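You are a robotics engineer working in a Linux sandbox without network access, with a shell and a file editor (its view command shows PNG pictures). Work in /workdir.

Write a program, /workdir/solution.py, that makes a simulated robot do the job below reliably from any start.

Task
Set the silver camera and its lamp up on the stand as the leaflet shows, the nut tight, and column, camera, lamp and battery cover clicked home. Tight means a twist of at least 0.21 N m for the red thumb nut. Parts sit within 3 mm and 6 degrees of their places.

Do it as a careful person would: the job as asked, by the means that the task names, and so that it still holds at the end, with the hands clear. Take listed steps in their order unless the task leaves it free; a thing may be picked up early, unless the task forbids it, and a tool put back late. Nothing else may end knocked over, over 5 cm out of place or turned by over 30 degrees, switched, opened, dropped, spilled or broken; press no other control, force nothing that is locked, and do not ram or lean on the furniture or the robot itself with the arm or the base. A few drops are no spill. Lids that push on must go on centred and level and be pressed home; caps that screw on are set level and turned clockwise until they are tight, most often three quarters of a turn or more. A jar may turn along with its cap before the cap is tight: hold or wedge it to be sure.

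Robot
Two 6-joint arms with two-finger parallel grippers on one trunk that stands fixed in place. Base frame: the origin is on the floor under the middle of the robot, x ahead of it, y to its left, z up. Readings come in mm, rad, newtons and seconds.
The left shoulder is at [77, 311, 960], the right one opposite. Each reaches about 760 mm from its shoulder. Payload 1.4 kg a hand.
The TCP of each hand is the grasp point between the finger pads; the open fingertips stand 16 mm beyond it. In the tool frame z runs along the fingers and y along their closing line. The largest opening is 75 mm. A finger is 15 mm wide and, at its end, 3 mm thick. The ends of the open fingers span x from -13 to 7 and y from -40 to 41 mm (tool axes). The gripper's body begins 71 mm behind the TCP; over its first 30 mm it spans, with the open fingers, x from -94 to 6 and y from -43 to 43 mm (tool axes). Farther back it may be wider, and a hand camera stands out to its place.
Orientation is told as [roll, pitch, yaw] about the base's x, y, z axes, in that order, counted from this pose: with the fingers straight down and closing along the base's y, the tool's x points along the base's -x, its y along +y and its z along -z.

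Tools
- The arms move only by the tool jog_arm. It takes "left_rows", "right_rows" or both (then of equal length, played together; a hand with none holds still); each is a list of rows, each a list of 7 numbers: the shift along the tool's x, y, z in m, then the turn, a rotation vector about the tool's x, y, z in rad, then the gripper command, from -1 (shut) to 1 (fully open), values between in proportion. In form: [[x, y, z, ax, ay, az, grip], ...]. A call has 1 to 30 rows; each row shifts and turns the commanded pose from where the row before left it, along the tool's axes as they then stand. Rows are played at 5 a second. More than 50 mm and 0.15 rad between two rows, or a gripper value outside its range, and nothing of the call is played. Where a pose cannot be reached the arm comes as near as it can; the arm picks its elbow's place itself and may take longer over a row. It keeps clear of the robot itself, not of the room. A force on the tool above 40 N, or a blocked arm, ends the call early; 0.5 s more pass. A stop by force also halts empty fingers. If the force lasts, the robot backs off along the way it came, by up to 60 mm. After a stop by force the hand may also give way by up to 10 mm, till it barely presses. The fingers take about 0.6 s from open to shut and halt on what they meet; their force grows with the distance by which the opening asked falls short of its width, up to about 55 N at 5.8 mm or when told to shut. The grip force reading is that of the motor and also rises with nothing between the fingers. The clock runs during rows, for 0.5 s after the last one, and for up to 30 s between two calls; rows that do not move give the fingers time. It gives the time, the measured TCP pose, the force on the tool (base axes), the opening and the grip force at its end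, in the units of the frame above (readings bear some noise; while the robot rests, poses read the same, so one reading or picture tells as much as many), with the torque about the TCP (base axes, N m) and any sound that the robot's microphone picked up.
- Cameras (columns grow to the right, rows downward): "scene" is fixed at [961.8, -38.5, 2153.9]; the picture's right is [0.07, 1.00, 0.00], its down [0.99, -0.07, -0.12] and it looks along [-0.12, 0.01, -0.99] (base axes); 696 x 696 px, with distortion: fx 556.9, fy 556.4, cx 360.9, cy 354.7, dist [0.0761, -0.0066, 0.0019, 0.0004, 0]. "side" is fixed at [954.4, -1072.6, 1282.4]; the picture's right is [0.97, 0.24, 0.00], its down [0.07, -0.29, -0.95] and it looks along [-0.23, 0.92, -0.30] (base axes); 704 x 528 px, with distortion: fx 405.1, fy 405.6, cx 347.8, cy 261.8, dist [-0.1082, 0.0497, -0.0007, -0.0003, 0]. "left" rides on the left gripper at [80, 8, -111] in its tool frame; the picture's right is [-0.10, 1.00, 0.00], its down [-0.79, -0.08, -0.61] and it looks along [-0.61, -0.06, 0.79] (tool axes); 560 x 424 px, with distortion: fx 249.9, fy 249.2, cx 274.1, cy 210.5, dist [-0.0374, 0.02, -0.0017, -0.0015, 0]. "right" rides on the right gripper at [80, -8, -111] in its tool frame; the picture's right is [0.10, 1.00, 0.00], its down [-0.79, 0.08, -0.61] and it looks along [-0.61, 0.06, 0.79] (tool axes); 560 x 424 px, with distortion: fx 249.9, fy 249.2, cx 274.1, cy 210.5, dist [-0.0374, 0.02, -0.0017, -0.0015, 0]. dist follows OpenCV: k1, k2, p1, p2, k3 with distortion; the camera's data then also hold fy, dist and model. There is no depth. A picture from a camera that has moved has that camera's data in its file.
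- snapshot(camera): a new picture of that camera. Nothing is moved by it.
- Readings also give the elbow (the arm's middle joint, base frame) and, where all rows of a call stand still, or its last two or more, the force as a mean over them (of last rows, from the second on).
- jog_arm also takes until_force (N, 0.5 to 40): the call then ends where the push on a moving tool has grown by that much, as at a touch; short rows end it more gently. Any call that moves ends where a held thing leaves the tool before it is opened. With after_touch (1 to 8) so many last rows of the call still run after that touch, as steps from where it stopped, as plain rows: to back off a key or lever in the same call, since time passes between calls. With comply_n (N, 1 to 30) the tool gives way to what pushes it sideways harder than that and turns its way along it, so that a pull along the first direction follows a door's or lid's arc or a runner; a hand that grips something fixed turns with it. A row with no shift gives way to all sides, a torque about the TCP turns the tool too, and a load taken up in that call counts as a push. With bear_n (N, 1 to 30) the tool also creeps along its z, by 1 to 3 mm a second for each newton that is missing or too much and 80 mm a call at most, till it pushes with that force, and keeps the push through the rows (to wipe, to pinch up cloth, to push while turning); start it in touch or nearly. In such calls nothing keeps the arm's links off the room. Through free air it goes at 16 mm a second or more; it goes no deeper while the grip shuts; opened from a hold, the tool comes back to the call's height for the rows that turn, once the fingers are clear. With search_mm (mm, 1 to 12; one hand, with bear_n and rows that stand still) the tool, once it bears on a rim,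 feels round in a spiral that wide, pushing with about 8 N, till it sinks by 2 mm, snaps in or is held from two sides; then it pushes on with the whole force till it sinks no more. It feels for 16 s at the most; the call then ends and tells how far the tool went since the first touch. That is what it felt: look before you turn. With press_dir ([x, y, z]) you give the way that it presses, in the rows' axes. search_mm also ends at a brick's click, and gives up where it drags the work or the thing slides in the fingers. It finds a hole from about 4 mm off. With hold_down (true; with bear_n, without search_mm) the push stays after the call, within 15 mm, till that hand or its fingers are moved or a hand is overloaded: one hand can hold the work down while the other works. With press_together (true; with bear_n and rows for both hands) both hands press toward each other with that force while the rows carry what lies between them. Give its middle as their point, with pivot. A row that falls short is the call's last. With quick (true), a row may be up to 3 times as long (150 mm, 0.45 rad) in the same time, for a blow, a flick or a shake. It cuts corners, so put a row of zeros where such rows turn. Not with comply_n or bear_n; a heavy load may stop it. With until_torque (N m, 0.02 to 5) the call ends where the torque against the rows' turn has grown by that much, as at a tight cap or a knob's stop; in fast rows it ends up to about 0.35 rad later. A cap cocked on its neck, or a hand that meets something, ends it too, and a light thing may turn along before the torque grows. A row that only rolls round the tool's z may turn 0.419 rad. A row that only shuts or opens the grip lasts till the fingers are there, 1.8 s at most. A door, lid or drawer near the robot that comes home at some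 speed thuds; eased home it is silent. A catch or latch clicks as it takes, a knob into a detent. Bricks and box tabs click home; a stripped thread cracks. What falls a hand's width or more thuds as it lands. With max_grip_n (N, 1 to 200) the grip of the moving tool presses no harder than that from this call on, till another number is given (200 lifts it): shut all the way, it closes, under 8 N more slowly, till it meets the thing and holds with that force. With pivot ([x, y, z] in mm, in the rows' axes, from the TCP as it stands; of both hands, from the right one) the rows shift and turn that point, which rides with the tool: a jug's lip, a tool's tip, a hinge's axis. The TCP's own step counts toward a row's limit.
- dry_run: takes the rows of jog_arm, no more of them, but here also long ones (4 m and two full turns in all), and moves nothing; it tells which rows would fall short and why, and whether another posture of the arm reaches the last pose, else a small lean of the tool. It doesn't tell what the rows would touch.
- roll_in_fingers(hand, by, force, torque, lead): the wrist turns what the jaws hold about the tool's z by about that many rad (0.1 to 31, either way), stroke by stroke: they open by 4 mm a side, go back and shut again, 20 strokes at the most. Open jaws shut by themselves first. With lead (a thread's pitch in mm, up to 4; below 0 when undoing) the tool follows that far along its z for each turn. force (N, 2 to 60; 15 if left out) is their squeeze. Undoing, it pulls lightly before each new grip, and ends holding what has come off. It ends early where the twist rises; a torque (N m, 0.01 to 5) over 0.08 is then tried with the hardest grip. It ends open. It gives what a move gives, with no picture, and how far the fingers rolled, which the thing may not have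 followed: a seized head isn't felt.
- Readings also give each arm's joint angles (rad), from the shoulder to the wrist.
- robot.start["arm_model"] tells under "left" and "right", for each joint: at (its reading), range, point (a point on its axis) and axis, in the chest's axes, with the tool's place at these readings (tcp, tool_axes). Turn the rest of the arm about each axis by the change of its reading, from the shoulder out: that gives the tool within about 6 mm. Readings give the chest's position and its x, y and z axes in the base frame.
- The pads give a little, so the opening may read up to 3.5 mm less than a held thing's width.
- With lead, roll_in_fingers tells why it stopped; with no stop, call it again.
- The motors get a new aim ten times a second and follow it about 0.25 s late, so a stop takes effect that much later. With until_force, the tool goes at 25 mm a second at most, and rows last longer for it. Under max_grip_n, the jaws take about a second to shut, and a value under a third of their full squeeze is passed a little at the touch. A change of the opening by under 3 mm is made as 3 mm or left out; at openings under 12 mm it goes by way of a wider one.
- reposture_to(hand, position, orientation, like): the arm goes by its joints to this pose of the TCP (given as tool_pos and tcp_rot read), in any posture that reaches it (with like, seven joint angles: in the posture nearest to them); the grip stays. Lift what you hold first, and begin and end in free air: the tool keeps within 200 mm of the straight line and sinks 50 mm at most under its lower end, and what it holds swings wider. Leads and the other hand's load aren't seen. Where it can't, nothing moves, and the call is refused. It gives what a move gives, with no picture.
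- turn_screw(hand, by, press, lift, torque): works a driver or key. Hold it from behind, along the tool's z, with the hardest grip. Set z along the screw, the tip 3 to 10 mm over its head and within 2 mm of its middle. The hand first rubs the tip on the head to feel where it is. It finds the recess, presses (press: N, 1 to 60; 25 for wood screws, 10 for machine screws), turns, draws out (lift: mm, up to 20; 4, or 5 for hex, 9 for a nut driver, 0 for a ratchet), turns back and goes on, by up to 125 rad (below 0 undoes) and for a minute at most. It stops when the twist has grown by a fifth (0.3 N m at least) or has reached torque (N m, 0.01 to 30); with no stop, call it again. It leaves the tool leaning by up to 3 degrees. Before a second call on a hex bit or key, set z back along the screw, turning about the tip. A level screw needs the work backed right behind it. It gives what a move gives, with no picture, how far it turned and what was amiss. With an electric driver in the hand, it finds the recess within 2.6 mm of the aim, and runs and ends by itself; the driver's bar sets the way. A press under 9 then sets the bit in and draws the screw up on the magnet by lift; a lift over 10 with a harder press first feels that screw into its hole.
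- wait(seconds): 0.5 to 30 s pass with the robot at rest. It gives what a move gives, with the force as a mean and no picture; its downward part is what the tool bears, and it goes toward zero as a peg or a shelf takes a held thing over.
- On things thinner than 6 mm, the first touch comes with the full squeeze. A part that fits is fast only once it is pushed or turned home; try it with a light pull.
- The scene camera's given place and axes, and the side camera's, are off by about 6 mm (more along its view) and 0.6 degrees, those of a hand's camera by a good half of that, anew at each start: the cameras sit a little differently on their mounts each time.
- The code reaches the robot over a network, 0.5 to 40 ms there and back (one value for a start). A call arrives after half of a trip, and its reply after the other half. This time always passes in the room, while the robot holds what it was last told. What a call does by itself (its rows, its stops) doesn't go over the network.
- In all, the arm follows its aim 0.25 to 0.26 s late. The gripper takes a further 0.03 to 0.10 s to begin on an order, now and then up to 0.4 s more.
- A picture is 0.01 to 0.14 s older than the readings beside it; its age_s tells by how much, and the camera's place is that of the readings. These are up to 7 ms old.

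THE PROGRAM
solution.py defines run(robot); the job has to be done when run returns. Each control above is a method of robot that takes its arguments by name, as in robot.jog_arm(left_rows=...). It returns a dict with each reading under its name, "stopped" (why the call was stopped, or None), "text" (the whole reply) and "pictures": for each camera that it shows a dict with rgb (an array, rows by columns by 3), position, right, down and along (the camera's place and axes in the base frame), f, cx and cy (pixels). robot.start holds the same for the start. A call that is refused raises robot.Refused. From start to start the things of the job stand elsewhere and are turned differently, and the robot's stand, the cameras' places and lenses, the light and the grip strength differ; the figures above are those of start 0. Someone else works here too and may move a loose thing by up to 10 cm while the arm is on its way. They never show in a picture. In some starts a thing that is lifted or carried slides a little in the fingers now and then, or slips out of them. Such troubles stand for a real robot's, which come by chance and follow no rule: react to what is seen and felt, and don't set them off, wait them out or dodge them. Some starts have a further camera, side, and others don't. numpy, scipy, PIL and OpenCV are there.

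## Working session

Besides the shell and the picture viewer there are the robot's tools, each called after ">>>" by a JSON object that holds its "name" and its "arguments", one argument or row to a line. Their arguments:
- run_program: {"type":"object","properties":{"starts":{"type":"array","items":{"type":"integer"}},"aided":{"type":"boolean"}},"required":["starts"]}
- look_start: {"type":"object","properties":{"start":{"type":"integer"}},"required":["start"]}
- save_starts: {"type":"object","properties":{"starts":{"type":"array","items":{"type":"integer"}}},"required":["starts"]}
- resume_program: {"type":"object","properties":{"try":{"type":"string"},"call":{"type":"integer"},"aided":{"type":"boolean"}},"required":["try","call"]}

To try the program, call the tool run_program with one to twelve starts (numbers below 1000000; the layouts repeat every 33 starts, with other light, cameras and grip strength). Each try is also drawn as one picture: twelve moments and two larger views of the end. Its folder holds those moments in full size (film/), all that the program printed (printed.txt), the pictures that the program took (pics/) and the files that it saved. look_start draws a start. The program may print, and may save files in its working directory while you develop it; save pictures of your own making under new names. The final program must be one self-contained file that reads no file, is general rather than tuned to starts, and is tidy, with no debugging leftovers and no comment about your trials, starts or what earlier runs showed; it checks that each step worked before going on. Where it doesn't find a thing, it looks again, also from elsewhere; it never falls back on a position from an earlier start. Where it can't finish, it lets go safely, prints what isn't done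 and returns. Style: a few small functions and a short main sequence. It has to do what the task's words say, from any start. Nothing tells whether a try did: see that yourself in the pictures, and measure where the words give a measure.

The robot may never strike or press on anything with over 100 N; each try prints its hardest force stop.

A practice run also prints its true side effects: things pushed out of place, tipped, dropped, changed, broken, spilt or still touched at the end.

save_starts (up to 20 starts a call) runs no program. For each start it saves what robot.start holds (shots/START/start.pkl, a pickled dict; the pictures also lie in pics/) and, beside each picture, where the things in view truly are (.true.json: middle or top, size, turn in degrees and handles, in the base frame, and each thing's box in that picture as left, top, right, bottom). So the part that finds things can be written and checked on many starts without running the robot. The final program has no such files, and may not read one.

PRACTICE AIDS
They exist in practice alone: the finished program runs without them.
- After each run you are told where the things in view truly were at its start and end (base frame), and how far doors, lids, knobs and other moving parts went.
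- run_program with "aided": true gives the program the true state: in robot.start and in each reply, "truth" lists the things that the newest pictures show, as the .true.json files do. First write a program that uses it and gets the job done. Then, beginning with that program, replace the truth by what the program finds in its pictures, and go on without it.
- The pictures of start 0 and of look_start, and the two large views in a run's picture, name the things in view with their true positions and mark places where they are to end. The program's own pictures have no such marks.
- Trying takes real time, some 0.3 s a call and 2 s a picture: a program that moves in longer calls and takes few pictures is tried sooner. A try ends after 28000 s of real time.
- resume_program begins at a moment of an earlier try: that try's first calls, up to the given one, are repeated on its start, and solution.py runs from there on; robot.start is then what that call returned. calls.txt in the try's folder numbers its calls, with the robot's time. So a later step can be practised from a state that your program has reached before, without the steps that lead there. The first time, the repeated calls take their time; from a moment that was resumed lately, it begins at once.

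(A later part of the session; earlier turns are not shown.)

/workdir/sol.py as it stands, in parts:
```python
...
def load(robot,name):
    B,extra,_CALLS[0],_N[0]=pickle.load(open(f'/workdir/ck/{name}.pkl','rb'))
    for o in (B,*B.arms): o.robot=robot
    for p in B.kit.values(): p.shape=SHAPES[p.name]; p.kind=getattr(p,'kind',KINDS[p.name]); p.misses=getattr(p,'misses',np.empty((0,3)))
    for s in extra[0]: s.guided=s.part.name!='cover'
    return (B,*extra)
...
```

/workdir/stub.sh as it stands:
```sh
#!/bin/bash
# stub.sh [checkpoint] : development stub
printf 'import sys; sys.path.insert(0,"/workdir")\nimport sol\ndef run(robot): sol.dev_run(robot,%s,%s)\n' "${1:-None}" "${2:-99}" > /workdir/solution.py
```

```bash
cd /workdir && cat src/p_main.py src/o_fit.py
```

```text
# ---------------------------------------------------------------- the job

def make_room(bench, seats):
    """Where the growing stand would shut a loose part in, move that part or its neighbour aside now."""
    require(bench.foot.known, 'the foot is not found')
    empty_hands(bench)
    for k, part in enumerate(seat.part for seat in seats):
        if part.known and not part.parent and not ways_after(bench, part, seats[:k]):
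            unblock(bench, part, seats[:k])


def persist(bench, step, *arguments):
    """Try a step until it works; before each try, see what the hands hold and look for whatever is in doubt."""
    for _ in range(12):
        try:
            for arm in bench.arms:
                if arm.held:
                    check_held(bench, arm)
            survey(bench)
            step(bench, *arguments)
            return True
        except (Trouble, bench.robot.Refused) as trouble:
            print('Trouble: %s.' % trouble)
            log('TROUBLE', trouble, 'call', _CALLS[0])
    return False


def empty_hands(bench):
    for arm in bench.arms:
        if arm.held:
            put_down(bench, arm)


def hands_off(bench):
    empty_hands(bench)
    for arm in bench.arms:
        park(bench, arm)


def run(robot):
    bench = Bench(robot)
    left = seats_of(bench.kit)
    find_scenery(bench)
    persist(bench, make_room, left)
    while left and persist(bench, fasten if left[0].part.name == 'nut' else install, left[0]):
        left.pop(0)
    with contextlib.suppress(Trouble, robot.Refused):
        hands_off(bench)
    print('Not done: %s.' % ', '.join('the ' + seat.part.name for seat in left) if left else 'The camera and its lamp are set up.')
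# ---------------------------------------------------------------- putting parts in their places

WATCHES = np.array([turn(Z, azimuth) @ turn(Y, -tilt) @ FINGERS_DOWN @ turn(Z, roll) @ pose([-80, 0, 111] - away * unit([-low, aside, 1]))
                    for azimuth, tilt, roll, low, aside, away in RANDOM.uniform([-150, 15, -70, .2, -.6, 150], [150, 90, 70, .45, .6, 330], (6000, 6))])


class Seat:
    """Where a part belongs on its base, and three heights over it: clear of everything, first touch, and for letting go."""

    def __init__(self, part, base, place, clear, depth, drops=(0,), snaps=False, guided=True):
        self.part, self.base, self.T, self.snaps, self.guided = part, base, pose(place), snaps, guided
        self.clear, self.depth, self.drops = clear, depth, drops
        self.entered = self.clicked = False
        self.tries, part.seat = 0, self

    def final(self):
        """Where the part will be once its base is in place too."""
        return (self.base.seat.final() if self.base.seat else self.base.place()) @ self.T

    def place(self, height=0):
        return self.base.place() @ self.T @ shift(z=height)

    def error(self):
        """The part's offset from home (mm and rad), in the seat's axes."""
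        return twist_of(inv(self.place()) @ self.part.place())

    def height(self):
        return self.error()[2]

    def astray(self):
        return np.hypot(*self.error()[:2])

    def home(self):
        return self.clicked if self.snaps else self.astray() < 3.5 and self.height() < 3 and abs(self.error()[3:5]).max() < 5 * DEG


def watch(bench, arm, seat, drop=0):
    """Bring a free hand to where its camera sees the seat from another side, clear of all that the other hand will do there."""
    worker, hover = arm.other, seat.place(seat.depth + 3)
    tools = [worker.place()]
    if worker.held is seat.part:
        tools = [T @ inv(seat.part.T) for T in (hover, seat.place(seat.clear))] + [back(45)(seat.place(drop) @ inv(seat.part.T))]
    target, busy = hover[:3, 3], [arm_obstacles(worker, worker.solve(T)[0], eased(worker.width)) for T in tools]
    q, slack = arm.solve(pose(target) @ WATCHES)
    ok = slack > .12
    ok[ok] = clearance(arm_clouds(arm, q[ok], arm.opening), obstacles(bench) + sum(busy, []), 39, 38) > 38
    if ok.any():
        eyes = (pose(target) @ WATCHES[ok] @ arm.camera.T)[:, :3, 3]
        stand = [p for p in bench.parts if p.root() is bench.foot and p is not seat.part]
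        near = np.concatenate([apply(p.place(), PART_CLOUDS[p.name].points) for p in stand])
        near = near[np.argsort(np.linalg.norm(near - target, axis=1))[:180:12]]
        seen = (share_seen(apply(hover, core(seat.part.shape)), eyes, busy[0] + [(p.shape, p.place()) for p in stand])
                * share_seen(near, eyes, busy[0] + [(seat.part.shape, hover)]))
        rays, own_ray = unit(eyes - target), unit(apply(tools[0], worker.camera.T[:3, 3]) - target)
        across = np.linalg.norm(np.cross(rays, own_ray), axis=1)
        gain = (seen + .05) * (across + .3) / np.linalg.norm(eyes - target, axis=1) * RANDOM.uniform(.8, 1, len(eyes))
        if seat.part.name == 'bracket':
            gain *= rays[:, 2].clip(.1, .4)
        if seat.part.name in ('filter', 'diffuser'):
            gain *= np.maximum(abs(rays @ hover[:3, 1]), abs(own_ray @ hover[:3, 1])).clip(.1, .5)
        log('  watch', ok.sum(), 'seen %.2f across %.2f' % (seen[gain.argmax()], across[gain.argmax()]), eyes[gain.argmax()] - target)
        with contextlib.suppress(Trouble):
            go(bench, arm, q[ok][gain.argmax()], sum(busy, []), alone=True)


def eyes_on(arm):
    """The working hand and, if it is watching, the other."""
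    return [eye for eye in (arm.other, arm) if not eye.parked]


def line_up(bench, arm, seat, height, look):
    """Bring the held part to a height over its seat, and tell whether it got there."""
    part = seat.part
    arm.line(seat.place(height) @ inv(part.T), step=6)
    arm.settle(seat.place(height), part.T, tries=4)
    if look:
        part.loosen(part.sliding(.5))
        must_see(bench, seat.base, *eyes_on(arm))
        require(seat.astray() < 8 and abs(seat.error()[3:]).max() < 10 * DEG, 'the %s has slid in the fingers' % part.name)
        arm.settle(seat.place(height), part.T)
    log('  lined', height, sc(inv(seat.place()) @ part.place()), np.sqrt(bench.belief.relative(seat.base, part)[2].diagonal()[:3]))
    return seat.astray() < 3 and abs(seat.height() - height) < 4


def guide_in(bench, arm, seat, doubt):
    """Lower the held part onto its seat, at first without pushing, then nudge it toward the middle; tell whether it sank in."""
    part, mouth, aside = seat.part, seat.depth, np.r_[RANDOM.uniform(-doubt, doubt, 2), 0]
    for height in np.linspace(seat.height(), mouth + 3, int(abs(seat.height() - mouth - 3) / 15) + 2)[1:]:
        if not any(line_up(bench, arm, seat, height, height < mouth + 4) for _ in range(2)):
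            return False
    arm.settle(seat.place(mouth + 2) @ pose(aside), part.T, tolerance=(.5, .5, 1.2, 1.2, 1.2, 1))
    for height in np.arange(mouth - 1, max(mouth - 12, -2), -2.5):
        arm.bear(seat.place(height) @ pose(aside), part.T, 0 * Z)
        log('  lower', sc(inv(seat.place()) @ part.place()), arm.wrench[:3])
        if seat.height() > height + 3:
            break
    for k, side_force in enumerate((0, 1.5, 2, 0, 2, 2.5)):
        if seat.height() < mouth - 3 or seat.astray() > 4:
            break
        if k == 3:
            bench.touched()
            must_see(bench, seat.base, *eyes_on(arm))
        error = seat.error()
        push = unit(aside - error[:3] * [1, 1, 0]) * side_force - 4 * Z
        arm.bear(seat.place(error[2] - 2) @ shift(*error[:2] * (k == 0)), part.T, seat.place()[:3, :3] @ push, rows=2)
        log('  feel', k, sc(inv(seat.place()) @ part.place()), arm.wrench[:3])
    return seat.height() < mouth - 3 and seat.astray() < 4


def slide_down(arm, seat, height):
    """Let the part run down its guide under a light push, as far as it will; tell whether it kept to the guide."""
    for force in (3, 3, 3, 3, 3, 4, 5, 6, 7):
        left = seat.height() - height
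        log('  slide', sc(inv(seat.place()) @ seat.part.place()), arm.wrench[:3])
        if left < 1.5 or seat.astray() > 7:
            break
        arm.bear(seat.place(height + max(left - 10, 0)), seat.part.T, -Z * force * (left < 30 or force > 3), rows=3)
    return seat.astray() < (7 if seat.guided else 2.2)


def press(arm, at, forces):
    """Push down with each force in turn, easing off in between, until something clicks."""
    for force in forces:
        rest, effort = arm.q + arm.neutral(), arm.effort(-Z * force, at)
        effort += np.clip(effort, -arm.lag, arm.lag)
        if arm.clicked or arm.command(rest + np.outer([.2, .4, .6, .8, 1, 1, .8, .6, .4, .2, .05], effort))['stopped']:
            break
        log('  press', force, arm.wrench[:3], sc(inv(arm.held.seat.place()) @ arm.held.place()) if arm.held else '')
    return arm.clicked


def check_seated(bench, arm, seat):
    """See how the part sits on its base. Unless it has clicked or is all but hidden in its bore, it has to show."""
    part, left = seat.part, max(seat.height(), 6)
    bench.touched()
    for height, doubt in ((0, 2), (left, left / 2))[:2 - seat.clicked]:
        part.reset(seat.base, seat.T @ shift(z=height), spread(.8, .8, doubt, 1, 1, 2) * (1 if seat.guided else 3))
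        part.known = SURE
        seen = [part in bench.look(eye).seen for eye in eyes_on(arm)]
        log('  seated', part.name, seen, sc(inv(seat.place()) @ part.place()))
        if any(seen):
            return
    part.reset(seat.base, seat.T, spread(.4, .4, 2, 1, 1, 1))
    if not seat.clicked and part.name != 'battery':
        part.lay(part.place(), MISSING)
        raise Trouble('the %s is not seen in its place' % part.name)


def look_at_seat(bench, seat):
    """Check once more, from a new side, that a part is in its seat."""
    arm = bench.arms[RANDOM.integers(2)]
    park(bench, arm.other)
    watch(bench, arm, seat)
    check_seated(bench, arm, seat)


def insert(bench, arm, seat, drop):
    """Try a few times to get the held part all the way in; tell whether it is in its guide at least."""
    forces = (18, 23, 27, 31) if seat.snaps and arm.width != LENS else ()
    inside = arm.clicked = False
    for attempt in range(4):
        inside = guide_in(bench, arm, seat, .55 * attempt) and slide_down(arm, seat, drop + 3 * seat.snaps)
        if arm.clicked or inside and (not forces or press(arm, seat.part.T, forces[:2 + attempt])):
            return True
        bench.touched()
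        stalled = seat.height() > seat.depth + 5
        if attempt < 3 and stalled or attempt == 1 and not inside:
            arm.line(seat.place(seat.clear) @ inv(seat.part.T), step=6)
            watch(bench, arm.other, seat, drop)
            seat.part.jostle(9 if stalled else 2)
            must_see(bench, seat.base, *eyes_on(arm))
    return inside


def put_in(bench, arm, seat):
    """Carry the held part to its seat, guide it in and let go."""
    part = seat.part
    cost, which, drop = (a[0] for a in placing(bench, arm, seat, inv(part.T)[None], np.array([arm.width]), True))
    require(np.isfinite(cost), 'the %s is held awkwardly' % part.name)
    seat.T, seat.entered = seat.T @ which, False
    park(bench, arm.other)
    go(bench, arm, arm.solve(seat.place(seat.clear) @ inv(part.T))[0])
    check_held(bench, arm)
    watch(bench, arm.other, seat, drop)
    try:
        must_see(bench, seat.base, *eyes_on(arm))
        line_up(bench, arm, seat, seat.clear, False)
        require(seat.astray() < 8 and insert(bench, arm, seat, drop) and filled(arm), 'the %s does not go in' % part.name)
    except Trouble:
        if arm.held:
            arm.line(up(max(seat.clear - seat.height(), 0))(arm.place()), step=6)
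        raise
    seat.entered, seat.clicked = True, seat.snaps and arm.clicked
    let_go(arm, seat.base)
    check_seated(bench, arm, seat)


def tamp(bench, seat):
    """Press on top of a part that sits in its seat but is not home, with the tips of the shut fingers."""
    part, tip = seat.part, shift(z=16)
    top = part.shape.corners[abs(part.shape.corners[:, 0]) < 30, 2].max(initial=part.shape.solids[0][1][:, 2].max())
    tools = pose(apply(part.place(), Z * (top + 7))) @ POKES
    costs = [ease_of(arm, tools, np.zeros(len(tools)), [back(0), back(45)], obstacles(bench)) + tools[:, 2, 2] for arm in bench.arms]
    require(np.isfinite(costs).any(), 'no way to press on the %s' % part.name)
    side, best = np.unravel_index(np.argmin(costs), np.shape(costs))
    arm, hold = bench.arms[side], inv(part.place()) @ tools[best]
    park(bench, arm.other)
    approach(bench, arm, part, hold, 0)
    spot = arm.place() @ tip
    for depth in np.arange(4, 11 + seat.height(), 4):
        arm.bear(shift(z=-depth) @ spot, tip, 0 * Z)
    arm.clicked = False
    seat.clicked = press(arm, tip, (18, 23, 27, 31, 34) if seat.snaps else (6,)) and seat.snaps
    arm.line(shift(z=8) @ arm.place() @ shift(z=-40), step=8, hold=2)
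    check_seated(bench, arm, seat)


def install(bench, seat):
    """Do one step of the leaflet, or what is left of it. A part that will not go home is pressed on and set in afresh by turns."""
    part, seat.tries = seat.part, seat.tries + 1
    require(bench.foot.known == SURE, 'the foot is not found')
    if seat.entered and part.known == MISSING:
        look_at_seat(bench, seat)
    require(part.known == SURE, 'the %s is not found' % part.name)
    may_poke = seat.guided or seat.tries > 4
    if part.parent is not seat.base or not seat.home() and (seat.tries % 2 == 0 or not may_poke):
        try:
            put_in(bench, fetch(bench, seat), seat)
        except Trouble:
            if seat.tries % 2 == 0 and isinstance(part.parent, Arm) and filled(part.parent):
                put_down(bench, part.parent)
            raise
    if not seat.home() and may_poke:
        tamp(bench, seat)
    require(seat.home(), 'the %s is not home' % part.name)
    part.reset(seat.base, seat.T @ shift(z=np.clip(seat.height(), -5, 0) if part.name == 'nut' else 0), spread(.2, .2, .2, .2, .2, .5))


# ---------------------------------------------------------------- the thumb nut

def nut_hold(azimuth, tilt):
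    return shift(z=13) @ turn(Z, azimuth) @ turn(Y, -tilt) @ FINGERS_DOWN @ FINGERTIP


def plan_strokes(bench, nut):
    """The arm and the holds, 20 degrees apart and clockwise, that give the longest free stroke."""
    options = []
    for arm, tilt in itertools.product(bench.arms, (30, 38, 45, 52, 60)):
        holds = np.array([inv(pose(R=nut.place()[:3, :3])) @ nut_hold(a, tilt) for a in range(180, -180, -5)])
        costs = ease_of(arm, nut.place() @ holds, np.full(len(holds), 46), [back(0), back(45), up(9.1 - nut.T[2, 3])], obstacles(bench, nut))
        for free, run in itertools.groupby(range(len(holds)), lambda i: costs[i] < np.inf):
            run = list(run)
            margin = max(len(run) - 25, 4) // 2
            options.append((free * min(len(run), 29) - abs(tilt - 42) / 10, arm, holds[run[margin:-margin][:25:4]]))
    _, arm, holds = max(options, key=lambda option: option[0])
    require(len(holds) > 1, 'no room to turn the nut')
    return arm, holds


def twist_by(arm, nut, hold, degrees, push=0):
    """Turn the hand about the nut's axis, from the hold on; return the torque that is then felt."""
    steps = np.linspace(0, degrees, int(abs(degrees) / 7) + 2)[1:]
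    arm.follow(arm.solve(np.array([nut.place() @ turn(Z, a) @ hold for a in steps]))[0], push=-Z * push)
    return arm.wrench[5]


def tight(felt):
    return np.mean(felt[-2:]) > .33 or np.mean(felt[-5:]) > .28


def fasten(bench, seat):
    """Put the nut on, unless it is seen to be on already, and tighten it."""
    if not (seat.entered and seat.part.parent is seat.base and seat.home()):
        install(bench, seat)
    try:
        screw_tight(bench, seat.part)
    except Trouble:
        look_at_seat(bench, seat)
        raise


def screw_tight(bench, nut):
    """Run the nut down stroke by stroke, and in small steps once the twist grows, until it is tight."""
    arm, holds = plan_strokes(bench, nut)
    park(bench, arm.other)
    approach(bench, arm, nut, holds[0], wide(30))
    idle = [[twist_by(arm, nut, hold, -20)] for hold in holds[:-1]]
    log('  air', np.ravel(idle) / 10)
    turned, felt = 20 * len(idle), [0] * 5
    for stroke in range(240 // len(holds)):
        twist_by(arm, nut, turn(Z, -turned) @ holds[0], turned)
        arm.resync()
        bench.touched()
        must_see(bench, nut, arm)
        arm.settle(nut.place() @ holds[0], tolerance=(1.5, 1, 1.5, 2.5, 2.5, 2.5), tries=5)
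        require(abs(inv(nut.place() @ holds[0]) @ arm.place())[:3, 3].max() < 6, 'the fingers do not get round the nut')
        close_on(arm, nut, 30, 30)
        turned = 0; first = len(felt)
        while turned < 20 * len(idle) and not tight(felt):
            readings, fine = idle[turned // 20], max(felt[-3:]) > .11
            step = 5 if fine else 20 - turned % 20
            torque = twist_by(arm, nut, turn(Z, -turned) @ holds[0], -step, 4 if fine else 1)
            turned += step
            felt.append(torque - np.median(readings))
            if felt[-1] < .11 and not fine:
                readings.append(torque)
        log('  stroke', stroke, np.array(felt[first:]) / 10, arm.squeeze, sc(inv(nut.place() @ turn(Z, -turned) @ holds[0]) @ arm.place())[:3])
        arm.command([arm.q + arm.neutral()])
        nut.T = nut.T @ shift(z=-min(turned / 360, nut.T[2, 3] - 9.1))
        if tight(felt):
            break
        arm.set_grip(42)
    withdraw(arm)
    require(tight(felt), 'the nut does not get tight')


def seats_of(parts):
    """The leaflet's steps, in their order."""
    foot, bracket, lamp = parts['foot'], parts['bracket'], parts['lamp']
    return [Seat(parts['column'], foot, (0, 0, 12.3), 54, 32.7, snaps=True),
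            Seat(bracket, foot, (0, 0, 122.5), 39, 7),
            Seat(parts['nut'], bracket, (0, 0, 14.5), 27, 5.3),
            Seat(lamp, bracket, (60, 0, 9.1), 32, 7.9, snaps=True),
            Seat(parts['battery'], lamp, (15, 0, 27.5), 64, 42.5, (3, 8, 14)),
            Seat(parts['battery2'], lamp, (-15, 0, 27.5), 64, 42.5, (3, 8, 14)),
            Seat(parts['cover'], lamp, (0, 0, 70), 28, 8, snaps=True, guided=False),
            Seat(parts['filter'], lamp, (0, -20, 4.3), 95, 57.7, (0, 6, 14)),
            Seat(parts['diffuser'], lamp, (0, -28, 4.3), 99, 57.7, (0, 6, 14)),
            Seat(parts['camera'], bracket, (-68, 0, 9.1), 33, 7.9, snaps=True)]
```

View /workdir/runs/070_start138/pics/000_scene.png

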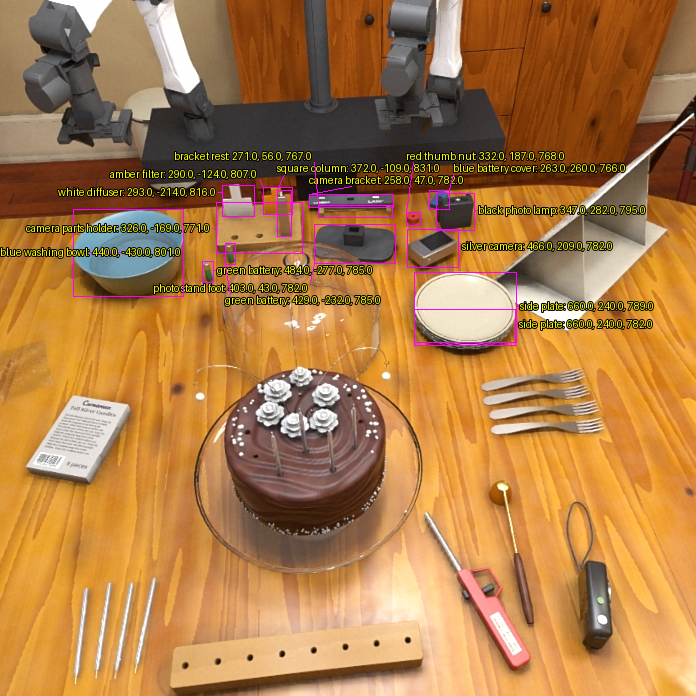

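```bash
cd /workdir && cat src/d_parts.py; ls runs/070_start138/pics; ls shots | head -50 | tr '\n' ' '
```

```text
# ---------------------------------------------------------------- the parts (origin bottom centre, z up, front -y)

TABLE = 760
FRONT, BACK, UNDER = turn(X, 90), turn(X, -90) @ turn(Z, 180), turn(X, 180)


def foot_shape(s):
    s.prism(rect(180, 110, 29.4), 0, 13, bevel=3.8, bottom=.4)
    s.prism(rect(44, 35.7, 4.6), 13, 45, bottom=.5)
    s.mark(rect(22.6, 16.6), 45)


def column_shape(s):
    s.prism(rect(22, 16), 0, 110.2)
    s.prism(rect(16.1, 11.2), 110.2, 117, bevel=.5)
    s.prism(disc(5.6), 117, 130)


def bracket_shape(s):
    s.prism(rect(200, 36, 6), 0, 9.1, bevel=1.6)
    s.mark(rect(16.6, 11.6), 9.1)
    for x in (-68, 60):
        s.prism(rect(16, 10, 0, x), 9.1, 15.6, top=.5, bottom=.5, sides=.5)
        s.mark(rect(13.2, 7.2, 0, x), 17, shade=1)


def nut_shape(s):
    s.prism(disc(29.8), 3.8, 16.8)
    s.prism(disc(23), 0, 3.8, top=0)
    s.mark(disc(7.5), 16.8)


def lamp_shape(s):
    s.prism(rect(69.8, 29, 0, 0, .4), 0, 70, bevel=3.9)
    for side in (-1, 1):
        s.mark(disc(16.6, 15 * side), 70)
        s.prism(rect(3.5, 20.5, 0, 34.7 * side, -22.9), 0, 62)
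        for y, thick in ((-24, 4), (-31.5, 3)):
            s.prism(rect(5, thick, 0, 30.5 * side, y), 4.3, 60.5, top=0, bottom=0, sides=.3)
    s.prism(rect(66, 19, 0, 0, -23.6), 0, 4.3, sides=0, top=.3)
    s.mark(rect(16.8, 10.9), 0, UNDER)


def camera_shape(s):
    s.prism(rect(96.5, 31.4), 0, 57.7, bevel=5.8)
    s.mark(rect(62.4, 44, 0, -10.1, 28.8), 15.3, BACK)
    s.prism(disc(43.9, 11.7, 27.3), 15.7, 19.8, FRONT)
    s.prism(disc(32.7, 11.7, 27.3), 19.8, 28.7, FRONT)
    s.mark(rect(17.2, 10.8), 0, UNDER)
    s.mark(rect(15.7, 32.4, 0, -35.7, 23.3), 16.2, FRONT)
    s.prism(disc(10.2, -33), 57.7, 60, top=.5, bottom=.5)


def cover_shape(s):
    s.prism(rect(58.3, 26.2, 3.5), 0, 13.6, bevel=2.5)
    s.mark(rect(53, 21.4), 0, UNDER, weight=1, lean=3)


def battery_shape(s):
    s.prism(disc(13.8), 0, 34.7, top=.4)
    s.prism(disc(13.8), 34.7, 48.3, bottom=0)


def filter_shape(s, top=83):
    s.prism(rect(64, 3), 0, 63.4)
    s.prism(rect(21.1, 3), 63.4, top, bottom=0)


def diffuser_shape(s):
    filter_shape(s, 100)


def holder_shape(s):
    s.prism(rect(190, 140, 8), 0, 22, bevel=1.3, bottom=.5)
    for x in (0, 55):
        s.mark(disc(16.3, x, 45), 22)


def rings(*sizes):
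    return np.concatenate([np.c_[disc(diameter), [z] * 20] for diameter, z in sizes])


def bowl_shape(s):
    s.solid(rings((184, 0), (220, 81)))
    s.mark(disc(216, n=40), 82, shade=0)


def plates_shape(s):
    s.solid(rings((200, 0), (200, 33)))
    s.mark(disc(198, n=40), 34, shade=1)


def dome_shape(s):
    s.solid(rings((300, 0), (300, 90), (260, 140), (160, 170), (40, 204)))
    s.mark(disc(292, n=60), 88, shade=0, weight=1)
    s.mark(disc(45), 184, shade=0, weight=4)
    s.glass = True


def leaflet_shape(s):
    s.prism(rect(420, 306, 0, 0, 153), -2, 0, shift(y=-96) @ turn(X, 60), bottom=0, sides=0)
    s.prism(rect(420, 193), 0, 2, bottom=0, sides=0)
    s.solid(np.r_[box_corners(-130, 130, -85, 96, 0, 0), box_corners(-130, 130, 10, 15, 170, 170)])


def make(build):
    shape = Shape()
    build(shape)
    return shape.done()


SHAPES = {build.__name__[:-6]: make(build) for build in (
    foot_shape, column_shape, bracket_shape, nut_shape, lamp_shape, camera_shape, cover_shape, battery_shape,
    filter_shape, diffuser_shape, holder_shape, bowl_shape, plates_shape, dome_shape, leaflet_shape)}

# For each thing: its colour, the turn after which it looks the same, and how it may lie (tilt, height of its support).
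UP = [(np.eye(4), 0)]
FACES = [(turn(X, 90), 0), (turn(X, -90), 0)]
SIDES = [(turn(Y, 90), 0), (turn(Y, -90), 0)]
LEANING = [(np.eye(4), 14), (turn(X, 30), 0), (turn(X, -30), 0), (turn(X, 15), 2), (turn(X, -15), 2)]
TIPPED = [(turn(Y, -15.5) @ turn(X, 90), 0)]
OVERTURNED = [(UNDER, 0)]
Kind = collections.namedtuple('Kind', 'name tone period rests')
KINDS = {kind[0]: Kind(*kind) for kind in (
    ('leaflet', 'grey', 360, UP), ('plates', 'grey', 0, UP), ('bowl', 'teal', 0, UP), ('dome', 'wood', 0, UP),
    ('foot', 'dark', 360, UP), ('holder', 'wood', 360, UP), ('bracket', 'grey', 360, UP + LEANING),
    ('lamp', 'dark', 360, UP + FACES), ('camera', 'grey', 360, UP + FACES + TIPPED), ('cover', 'blue', 360, UP + OVERTURNED + FACES[:1]),
    ('nut', 'red', 360, UP), ('battery', 'green', 360, UP + FACES[:1]),
    ('column', 'any', 360, UP + FACES[:1] + SIDES[:1]), ('filter', 'amber', 360, FACES[:1]), ('diffuser', 'grey', 360, FACES[:1]))}
AFTER_A_FALL = dict(lamp=SIDES + OVERTURNED, camera=SIDES + OVERTURNED, nut=FACES[:1] + OVERTURNED,
                    bracket=FACES + OVERTURNED + [(turn(X, 150), 0), (turn(X, -150), 0)])
ROUND = {'nut': 18, 'battery': 18}
BYSTANDERS = ('leaflet', 'plates', 'bowl', 'dome')
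IN_HOLDER = dict(column=shift(-60, 45, 6), filter=shift(-45, -36, 6), diffuser=shift(45, -33.5, 6))
000_left.json
000_left.png
000_right.json
000_right.png
000_scene.json
000_scene.png
000_side.json
000_side.png
0 1 10 11 12 13 14 15 16 17 18 19 2 20 21 22 23 24 25 26 27 28 29 3 30 31 32 33 34 35 36 37 38 39 4 5 6 7 8 9 
```

```bash
cd /workdir && rm -f v/a.png; python - <<'E'
import cv2,glob,json,numpy as np
def best(run,pt,n=3):
    out=[]
    for j in glob.glob(f'runs/{run}/pics/*.json'):
        k=int(j.split('/')[-1].split('_')[0])
        if k>100 or 'true' in j or 'scene' in j or 'side' in j: continue
        d=json.load(open(j))
        p=np.array(pt)-d['position']; z=p@d['along']
        if z<50: continue
        u=d['cx']+d['f']*(p@d['right'])/z; v=d['cy']+d['f']*(p@d['down'])/z
        if 110<u<450 and 70<v<230: out.append((np.linalg.norm(p),j.replace('.json','.png'),u,v))
    return sorted(out)[:n]
ims=[]
for run,pt in (('069_start138',(403,43,780)),('069_start137',(588,41,780))):
    b=best(run,pt); print(b)
    for dist,f,u,v in b:
        im=cv2.imread(f); M=np.array([[2.2,0,240-2.2*u],[0,2.2,240-2.2*v]])
        im=cv2.warpAffine(im,M,(480,480),flags=cv2.INTER_CUBIC); ims.append((255*(im/255.)**.65).astype('u1'))
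    while len(ims)%3: ims.append(ims[0]*0)
cv2.imwrite('v/a.png',np.vstack([np.hstack(ims[i:i+3]) for i in range(0,len(ims),3)]))
E
```

```text
[(np.float64(255.20597563536793), 'runs/069_start138/pics/013_left.png', np.float64(117.11787096123118), np.float64(99.80201368003841)), (np.float64(278.55058786511296), 'runs/069_start138/pics/071_right.png', np.float64(438.35638254264364), np.float64(92.98623133848139)), (np.float64(289.32492115267223), 'runs/069_start138/pics/065_right.png', np.float64(419.4457518752887), np.float64(124.38387915494023))]
[(np.float64(291.14802077293945), 'runs/069_start137/pics/059_right.png', np.float64(418.43575745280293), np.float64(108.59579464925206)), (np.float64(306.18198836639624), 'runs/069_start137/pics/056_right.png', np.float64(405.0219945635466), np.float64(95.36995516080782)), (np.float64(394.0277274507468), 'runs/069_start137/pics/016_left.png', np.float64(311.2153713097921), np.float64(180.19433986938506))]
```

View /workdir/v/a.png

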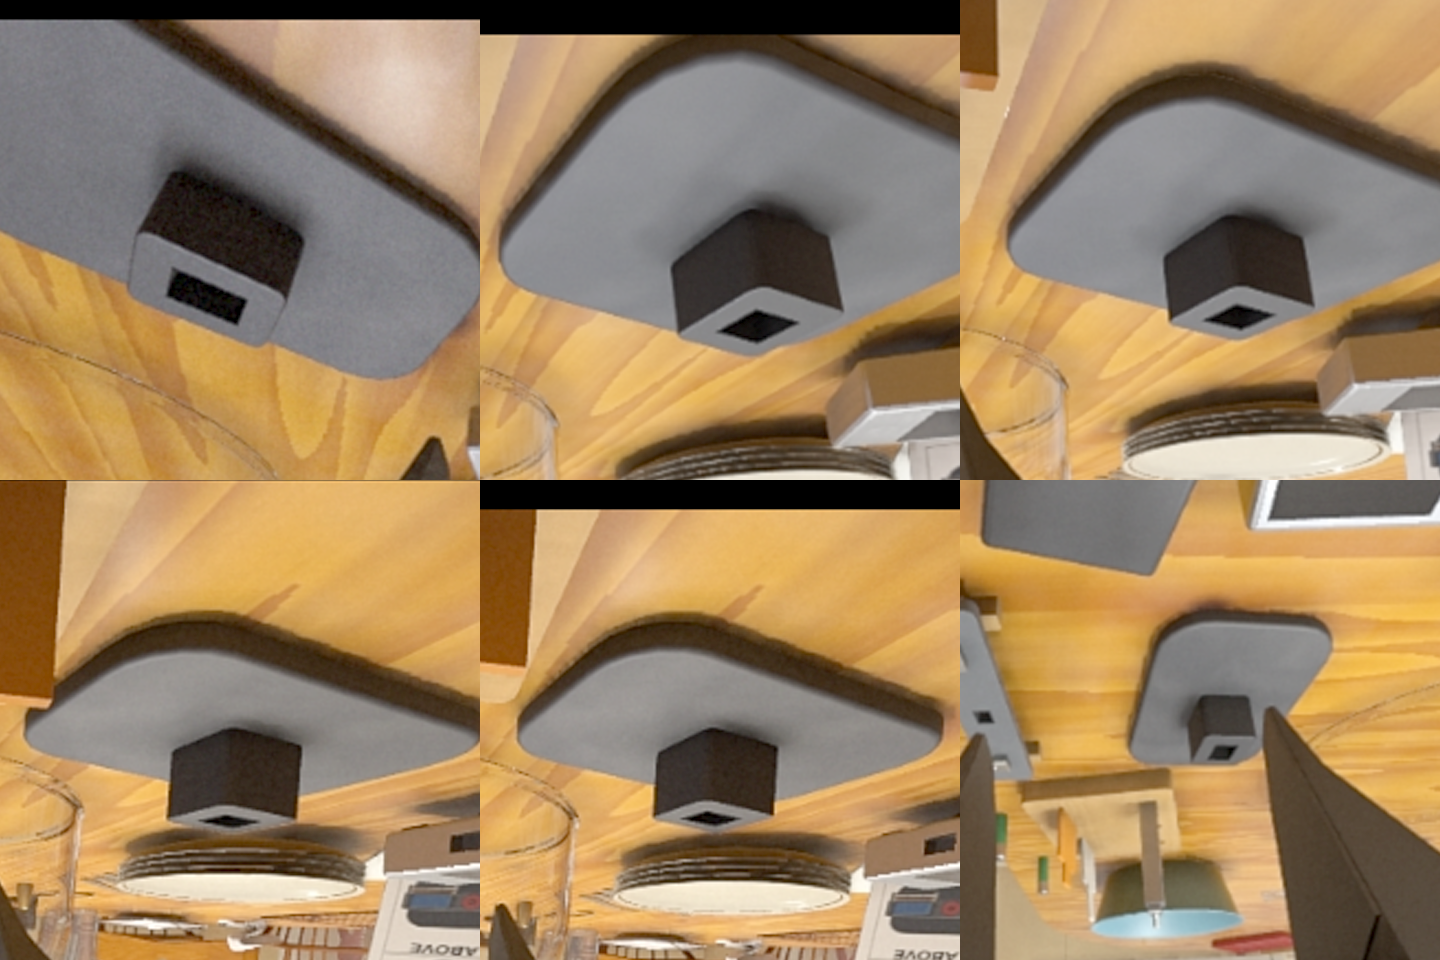

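```bash
cd /workdir && ./stub.sh && cat solution.py && cat src/g_arm.py src/l_moves.py
```

```text
import sys; sys.path.insert(0,"/workdir")
import sol
def run(robot): sol.dev_run(robot,None,99)
# ---------------------------------------------------------------- the arms

STIFFNESS = np.array([80, 80, 80, 10, 10, 10.])
LAG = np.array([.0075, .022, .018, .017, .013, .013])
JUMP = np.array([.0015, .004, .0015, .003, .003, .002])
POSE_WEIGHT = np.array([.0035, .0035, .0035, 1, 1, 1])
WOBBLE = np.array([.1, .08, .1, .15, .15, .2]) * DEG
WEIGHT = dict(column=1.5, bracket=1, nut=.1, lamp=1, camera=2, cover=.1, battery=.2, filter=.1, diffuser=.1)
FINGERS_DOWN = turn(Y, 180)


class Arm(Frame):
    """A hand's true tool frame. Its state holds, for each joint, the reading's offset, sag, play and wobble."""

    def __init__(self, robot, trunk, side):
        self.robot, self.side, self.chain, belief = robot, side, Chain(robot.start, side), trunk.belief
        base = adjoint(pose(-self.chain.points[0]))
        base = Frame(belief, trunk, np.eye(4), np.linalg.inv(base) @ spread(2, 2, 2, .4, .4, .4) @ np.linalg.inv(base).T)
        sigma = np.array([[2] * 6, [.03, .04, .1, .2, .2, .2], [.06] * 6, WOBBLE / DEG]) * DEG
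        super().__init__(belief, base, None, np.diag(sigma.ravel() ** 2))
        self.errors = np.array([[0] * 6, [.05, .05, .1, .35, .35, .35], [.16, .1, .1, .15, .07, .07], [0] * 6]) * DEG
        self.camera = Frame(belief, self, MOUNT[side], MOUNT_SPREAD)
        self.q = self.aim = self.chain.rest
        self.grip, self.held, self.width, self.links = 1, None, 0, link_clouds(self.chain)
        self.parked = self.clicked = False
        self.read(robot.start)

    def told(self, reply):
        return pose(reply[self.side + '_tool_pos'], Rotation.from_euler('xyz', reply[self.side + '_tcp_rot']).as_matrix()) @ FINGERS_DOWN

    def read(self, reply):
        self.opening, self.squeeze = reply[self.side + '_gripper_width'], reply[self.side + '_finger_force']
        self.wrench = np.r_[reply[self.side + '_wrist_force'], reply[self.side + '_wrist_torque']]
        self.clicked |= any(sound in str(reply.get('heard')) for sound in ('snap', 'click'))
        q = np.array(reply[self.side + '_joint angles'])[Chain.USED]
        J = self.chain.jacobian(q) * POSE_WEIGHT[:, None]
        self.moved(q + np.linalg.solve(J.T @ J + np.eye(6), J.T @ (POSE_WEIGHT * twist_of(inv(self.chain.forward(q)) @ self.told(reply)))))

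    def moved(self, q):
        """Take in a new posture; the wobble is forgotten as the joints turn."""
        fade = np.exp(-abs(q - self.q) / .1 - abs(q - self.q).max() / .4)
        wobble = np.arange(self.slot.stop - 6, self.slot.stop)
        self.belief.P[wobble] *= fade[:, None]
        self.belief.P[:, wobble] *= fade
        self.belief.P[wobble, wobble] += (1 - fade ** 2) * WOBBLE ** 2
        self.errors[3] *= fade
        self.q = q
        weight = self.chain.weight(q)
        load = weight - STIFFNESS * (self.aim - q)
        self.causes = np.array([np.ones(6), load, np.tanh(load / STIFFNESS / .007), np.ones(6)])
        self.lag = LAG + [0, .0021 * (weight[1] - 7), 0, .004 * (abs(weight[3]) - 1), 0, 0]
        self.correct(np.zeros(24))

    def correct(self, step):
        self.errors += step.reshape(4, 6)
        self.angles = self.q + (self.errors * self.causes).sum(0)
        self.T = self.chain.forward(self.angles)
        self.J = np.hstack(self.chain.jacobian(self.angles) * self.causes[:, None])

    def jacobian(self):
        J = adjoint(inv(self.T)) @ self.parent.jacobian()
        J[:, self.slot] += self.J
        return J

    def solve(self, T):
        """The readings at which the tool would truly be at T, and their distance from the limits."""
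        q, slack = self.chain.solve(inv(self.parent.place()) @ T)
        q = q - (self.angles - self.q)
        return q, np.minimum(slack, np.minimum(q - self.chain.range[:, 0], self.chain.range[:, 1] - q).min(-1))

    def pose_at(self, q):
        return self.parent.place() @ self.chain.forward(q + self.angles - self.q)

    def rows(self, aims):
        poses = self.chain.forward(np.vstack([self.aim, aims]))
        return [[*map(float, twist_of(inv(a) @ b) * [.001, .001, .001, 1, 1, 1]), float(self.grip)] for a, b in zip(poses, poses[1:])]

    def command(self, aims, hold=1, **options):
        """Play joint aims as rows, splitting those that are too long."""
        fine, last = [], self.aim
        for aim in np.clip(aims, *(self.chain.range + [.004, -.004]).T):
            step = twist_of(inv(self.chain.forward(last)) @ self.chain.forward(aim))
            count = int(max(np.linalg.norm(step[:3]) / 44, np.linalg.norm(step[3:]) / .13)) + 1
            fine += list(np.linspace(last, aim, count + 1)[1:])
            last = aim
        fine += [last] * hold
        for i in range(0, len(fine), 30):
            reply = self.play(self.rows(fine[i:i + 30]), fine[i:i + 30][-1], **options)
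            if reply['stopped'] or 'reach' in reply['text']:
                break
        return reply

    def play(self, rows, aim, **options):
        """Play rows that end at the aim. A stop sets the aims of both arms to where the arms are."""
        reply = self.robot.jog_arm(**{self.side + '_rows': rows}, **options)
        self.aim = aim
        for arm in (self, self.other):
            arm.read(reply)
            if reply['stopped'] or arm is self and 'reach' in reply['text']:
                if arm is self: log('STOP', reply['stopped'], [l for l in reply['text'].split('\n') if 'reach' in l])
                arm.aim = arm.q
                arm.read(reply)
        return reply

    def effort(self, force, at=np.eye(4)):
        """How far the aims must lead to push with this force (N, room axes) at the frame `at` of the tool."""
        J = adjoint(inv(at)) @ self.chain.jacobian(self.angles)
        return J[:3].T @ (self.place() @ at)[:3, :3].T @ force / 1000 / STIFFNESS

    def neutral(self):
        """The lead that just carries the load."""
        lead = np.array([0, -.003, 0, 0, 0, 0])
        if self.held:
            lead += self.effort(Z * WEIGHT[self.held.name], inv(self.place()) @ self.held.place() @ pose(self.held.shape.middle))
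        return lead

    def follow(self, postures, push=np.zeros(3), **options):
        """Go through postures, each aim leading by what the joint's friction will hold back."""
        aims, last, neutral = [], self.q, self.neutral() + self.effort(push)
        lead = np.clip(self.aim - self.q - neutral, -self.lag, self.lag)
        for q in postures:
            lead = np.clip(lead + 8 * (q - last), -self.lag, self.lag)
            aims.append(q + lead + neutral)
            last = q
        return self.command(aims, **options)

    def aim_for(self, goal, at, force):
        """The aim that leads the frame `at` toward a near goal, pushing with the force as well."""
        q = self.solve(goal @ inv(at))[0]
        return q + self.lag * np.tanh((q - self.q) / .002) + self.neutral() + self.effort(np.array(force, float), at)

    def bear(self, goal, at, force, rows=3):
        return self.command(np.linspace(self.aim, self.aim_for(goal, at, force), rows + 1)[1:])

    def line(self, T, step=25, **options):
        start = self.place()
        way = twist_of(inv(start) @ T)
        count = int(max(np.linalg.norm(way[:3]), 220 * np.linalg.norm(way[3:])) / step) + 1
        return self.follow(self.solve(np.array([blend(start, T, s) for s in np.linspace(0, 1, count + 1)[1:]]))[0], **options)

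    def set_grip(self, opening, **options):
        self.grip = np.clip(opening / 37.5 - 1, -1, 1)
        return self.command([self.aim], hold=3, **options)

    def close_gently(self, width):
        """Narrow the fingers, a few millimetres a row, until they just touch a thing of this width."""
        grips = np.arange(width - .5, self.opening - 2, 3.5)[::-1] / 37.5 - 1
        if len(grips) and width > 12:
            self.grip = grips[-1]
            self.play([[0] * 6 + [float(grip)] for grip in grips], self.aim)

    def doubt(self, degrees):
        """Allow that the joints stand so much farther from their readings than was believed."""
        self.loosen(np.diag([0] * 18 + [(degrees * DEG) ** 2] * 6))

    def settle(self, goal, at=np.eye(4), tolerance=(1, 1, 1.5, 1.5, 1.5, 1), tries=6):
        """Bring the frame `at` of the tool onto the goal, using the stickiest joints least."""
        scale = 1 / (np.array(tolerance) * [1, 1, 1, DEG, DEG, DEG])
        leads = {way: self.neutral() + way * self.lag for way in (1, -1)}
        for k in range(tries + 1):
            error = twist_of(inv(self.place() @ at) @ goal) * scale
            if abs(error).max() < 1 or k == tries:
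                log('     settled', k, error / scale / [1, 1, 1, DEG, DEG, DEG], *(['q', self.q * 100, 'lead', (self.aim - self.q - self.neutral()) * 1000, self.wrench] if abs(error).max() > 2.5 else []))
                return abs(error).max() < 1
            J = adjoint(inv(at)) @ self.chain.jacobian(self.angles) * scale[:, None]
            options = []
            for moving in list(itertools.product((0, 1), repeat=6))[1:]:
                used = J * moving
                step = np.linalg.solve(used.T @ used + np.eye(6) * 300, used.T @ error)
                options.append((((error - used @ step) ** 2).sum() + ((used * JUMP) ** 2).sum(), step))
            step, before = min(options, key=lambda option: option[0])[1], self.q
            lead = np.where(step > 0, leads[1], np.where(step < 0, leads[-1], (leads[1] + leads[-1]) / 2))
            self.command(np.linspace(self.q + lead, self.q + step + lead, 3)[1:], hold=0)
            if VERBOSE: log('       dq', (self.q - before) * 1000, 'want', step * 1000, 'lead', (self.aim - self.q - self.neutral()) * 1000, self.wrench[:3])
            for way in (1, -1):
                stuck = abs(self.q - before) < .0015
                leads[way] += (way * step > 0) * np.where(stuck, step + way * .002, .8 * (before + step - self.q))

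    def resync(self):
        """Rows are relative, so the robot's aim drifts from ours; set both to where the arm is."""
        told = self.chain.forward(self.q) @ FINGERS_DOWN
        with contextlib.suppress(self.robot.Refused):
            reply = self.robot.reposture_to(hand=self.side, position=told[:3, 3].tolist(), like=np.insert(self.q, 2, 0).tolist(),
                                            orientation=Rotation.from_matrix(told[:3, :3]).as_euler('xyz').tolist())
            self.aim = self.q
            self.read(reply)
# ---------------------------------------------------------------- moving about

Hold = collections.namedtuple('Hold', 'arm T width meeting', defaults=[None])


class Trouble(Exception):
    """A step did not work as it should."""


def require(condition, what):
    if not condition:
        raise Trouble(what)


def obstacles(bench, *but):
    """Everything that stands in the way, the arms apart."""
    return FURNITURE + bench.scenery + [(p.shape, p.place()) for p in bench.parts if p not in but]


def go(bench, arm, q, extra=(), alone=False):
    """Move through free air to a posture; the other arm makes room if it must and may."""
    if clearance(carrying(arm, arm.q[None]), obstacles(bench, arm.held))[0] > 5:
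        arm.resync()
    doubt = np.sqrt(np.trace(bench.belief.relative(bench.foot if bench.foot.known else None, arm)[2][:3, :3]))
    for margin in (20 + min(doubt, 20), 12):
        legs = plan_path(arm, q, obstacles(bench, arm.held) + body(arm.other) + list(extra), margin)
        if legs:
            break
        if not (alone or arm.other.held):
            park(bench, arm.other)
    require(legs, 'no free way for the %s arm' % arm.side)
    log('   go', arm.side, round(margin), [len(leg) for leg in legs])
    arm.parked = False
    path = [q for leg in legs for i, q in enumerate(leg) if i % 3 == 0 or min(i, len(leg) - 1 - i) < 3]
    require(not arm.follow(path, hold=2)['stopped'], 'the %s arm was stopped' % arm.side)


def park(bench, arm):
    if not arm.parked:
        arm.parked, side = True, np.sign(arm.chain.points[0, 1])
        go(bench, arm, arm.solve(shift(270, 350 * side, 1050) @ turn(Y, -20) @ FINGERS_DOWN)[0])
        arm.parked = True


def settle_in_fingers(arm, part, hold):
    """The pads have centred and squared the part; it rides on the hand from now on."""
    slip = twist_of(inv(part.place() @ hold) @ arm.place()) * [1, 0, 1, 0, 1, 0]
    T = inv(hold @ expand(slip))
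    part.reset(arm, T, np.zeros((6, 6)))
    part.loosen(part.sliding(1.2) + spread(.3, .3, .3, .8, .8, .8))
    arm.held = part


def must_see(bench, part, *arms):
    """Look at a part that is about to be touched. If it does not show it has to be looked for from elsewhere; after that its neighbours will do."""
    root = part.root()
    subject = root if root is bench.foot else part
    for _ in range(2):
        seen = doubted = False
        for arm in arms:
            view = bench.look(arm, True)
            seen |= root.known == SURE and any(p is part or p.root() is subject or part.missed_from([view.eye])[0] > .7 for p in view.seen)
            doubted |= root.known != SURE
            root.known = SURE
        if seen:
            return
        for arm in arms:
            arm.doubt(.6)
        part.jostle(4 if subject is part else 1)
    if doubted or not root.parent and subject is not bench.foot:
        (root if doubted else subject).known = ROUGH
    raise Trouble('the %s is not seen where it was' % part.name)


def approach(bench, arm, part, hold, opening):
    """Line the fingers up just short of a part, then slide them in until they are at the hold."""
    def target(short):
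        return part.place() @ hold @ shift(z=-short)

    def reach(short, tolerance, tries):
        arm.line(target(short), step=7)
        arm.settle(target(short), tolerance=tolerance, tries=tries)
        return abs(inv(target(short)) @ arm.place())[:3, 3].max() < 4

    shorts = np.arange(14, 38, 2)
    gaps = clearance(hand_clouds(arm.side, np.array([target(s) for s in shorts]), max(opening - 14, 0)), [(part.shape, part.place())])
    entry, snug = shorts[min((gaps < 4).sum(), len(shorts) - 1)], opening == 75
    sweep = np.linspace(arm.opening, opening, 8)
    if clearance(hand_clouds(arm.side, np.tile(arm.place(), (8, 1, 1)), sweep), obstacles(bench)).min() < 6:
        park(bench, arm)
    arm.set_grip(opening)
    go(bench, arm, arm.solve(target(45))[0])
    for _ in range(3):
        must_see(bench, part, arm)
        reach(entry, (3, 2, 3, 3, 3, 3), 2)
        bench.look(arm)
        hand = hand_clouds(arm.side, target(0)[None], opening)
        if part.root().known != SURE or clearance(hand, hand_obstacles(arm.other.side, arm.other.place(), arm.other.opening))[0] < 1:
            arm.line(target(45), step=10)
            raise Trouble('the %s has moved' % part.name)
        arm.settle(target(entry), tolerance=(2.5, .8, 2.5, 1.5, 2, 1.5) if snug else (3, 2, 3, 3, 3, 3))
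        if (not snug or reach(entry - 10, (2.5, 1.5, 2.5, 3, 3, 3), 2)) and reach(0, (1.5, 1.2, 1.3, 2, 2.5, 2.5), 5):
            log('   at grip', entry, sc(inv(target(0)) @ arm.place()), arm.wrench[:3])
            return
        log('   BLOCKED', sc(inv(target(0)) @ arm.place()), arm.wrench[:3])
        arm.line(target(45), step=10)
        part.jostle(5)
    raise Trouble('the fingers do not get round the %s' % part.name)


def withdraw(arm):
    """Open the fingers a little and draw them back."""
    arm.set_grip(eased(max(arm.width, arm.opening if arm.grip == -1 else 0)))
    arm.line(arm.place() @ shift(z=-40), step=10, hold=2)


def filled(arm):
    """Whether the shut fingers stand as far apart as the thing they should hold is wide."""
    return -4.5 < arm.opening - arm.width < 3.5


def close_on(arm, part, width, force):
    arm.width = width
    arm.close_gently(width)
    arm.set_grip(0, max_grip_n=force)
    log('   gripped', part.name, arm.opening, arm.squeeze, arm.wrench[:3])
    if not filled(arm):
        withdraw(arm)
        part.jostle(5)
        raise Trouble('the fingers missed the %s' % part.name)


def grip(bench, arm, part, hold, width):
    approach(bench, arm, part, hold, wide(width))
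    close_on(arm, part, width, 200)
    settle_in_fingers(arm, part, hold)


def check_held(bench, arm):
    """See how the part sits in the fingers; it may have slid or dropped since the last look."""
    part = arm.held
    part.loosen(part.sliding(1))
    if filled(arm) and (part in bench.look(arm).seen or arm.opening > 1.5 or part in bench.look(arm).seen):
        return
    part.lay(part.place(), MISSING)
    arm.held = None
    raise Trouble('the %s has left the fingers' % part.name)


def pick_up(bench, part, hold):
    arm = hold.arm
    park(bench, arm.other)
    lift = part.seat.clear if part.parent is part.seat.base else 35
    eye = apply(part.place() @ back(45)(hold.T), arm.camera.T[:3, 3])
    part.jostle(1)
    try:
        grip(bench, arm, part, hold.T, hold.width)
    except Trouble:
        if part.root() is not bench.foot:
            part.known, part.misses = ROUGH, np.r_[part.misses, [eye]]
        raise
    arm.line(shift(z=lift) @ arm.place(), step=5, hold=2)
    check_held(bench, arm)


def let_go(arm, base):
    arm.held.attach(base)
    arm.held = None
    arm.command([arm.q + arm.neutral()])
    withdraw(arm)


def free_spot(bench, part, hold, extra=(), anyhow=False):
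    """A pose on the table for a part so held, among the others but clear of them and of the bracket's rest, or None."""
    x, y, _ = bench.foot.centre()
    others = obstacles(bench, part) + list(extra) + [block(0, x - 80, y - 130, y + 160, 0, TABLE + 14)]
    tilts = [tilt for tilt, _ in KINDS[part.name].rests if abs(tilt[2, :3]).max() > .99]
    tilts += [tilt for tilt, _ in UP + FACES + SIDES + OVERTURNED if anyhow and np.ptp(apply(tilt, part.shape.corners)[:, 2]) < 75]
    for tilt in tilts:
        spots = RANDOM.dirichlet([.1] * len(bench.spots), 4000) @ bench.spots + RANDOM.uniform([0, -70], [50, 70], (4000, 2))
        poses = np.array([shift(*spot) @ turn(Z, RANDOM.uniform(0, 360)) for spot in spots]) @ resting(part.shape, tilt)
        room = clearance([(PART_CLOUDS[part.name], poses)], others[1:], 70)
        poses, room = poses[room > 15], room[room > 15]
        costs = ease_of(hold.arm, poses @ hold.T, np.full(len(poses), wide(hold.width)), [up(1), back(45), up(35)], others) - room / 30
        if np.isfinite(costs).any():
            return poses[costs.argmin()]
    return None


def put_down(bench, arm, T=None):
    """Set the held part on the table."""
    part = arm.held
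    T = free_spot(bench, part, Hold(arm, inv(part.T), arm.width), anyhow=True) if T is None else T
    require(T is not None, 'no room to put the %s down' % part.name)
    park(bench, arm.other)
    go(bench, arm, arm.solve(up(35)(T) @ inv(part.T))[0])
    bench.look(arm, True)
    arm.line(up(3)(T) @ inv(part.T), step=6)
    arm.settle(up(3)(T), part.T, tolerance=(4, 4, 2, 2, 2, 2), tries=3)
    arm.bear(up(-2)(T), part.T, -2 * Z)
    let_go(arm, None)
    part.lay(T, ROUGH)
```

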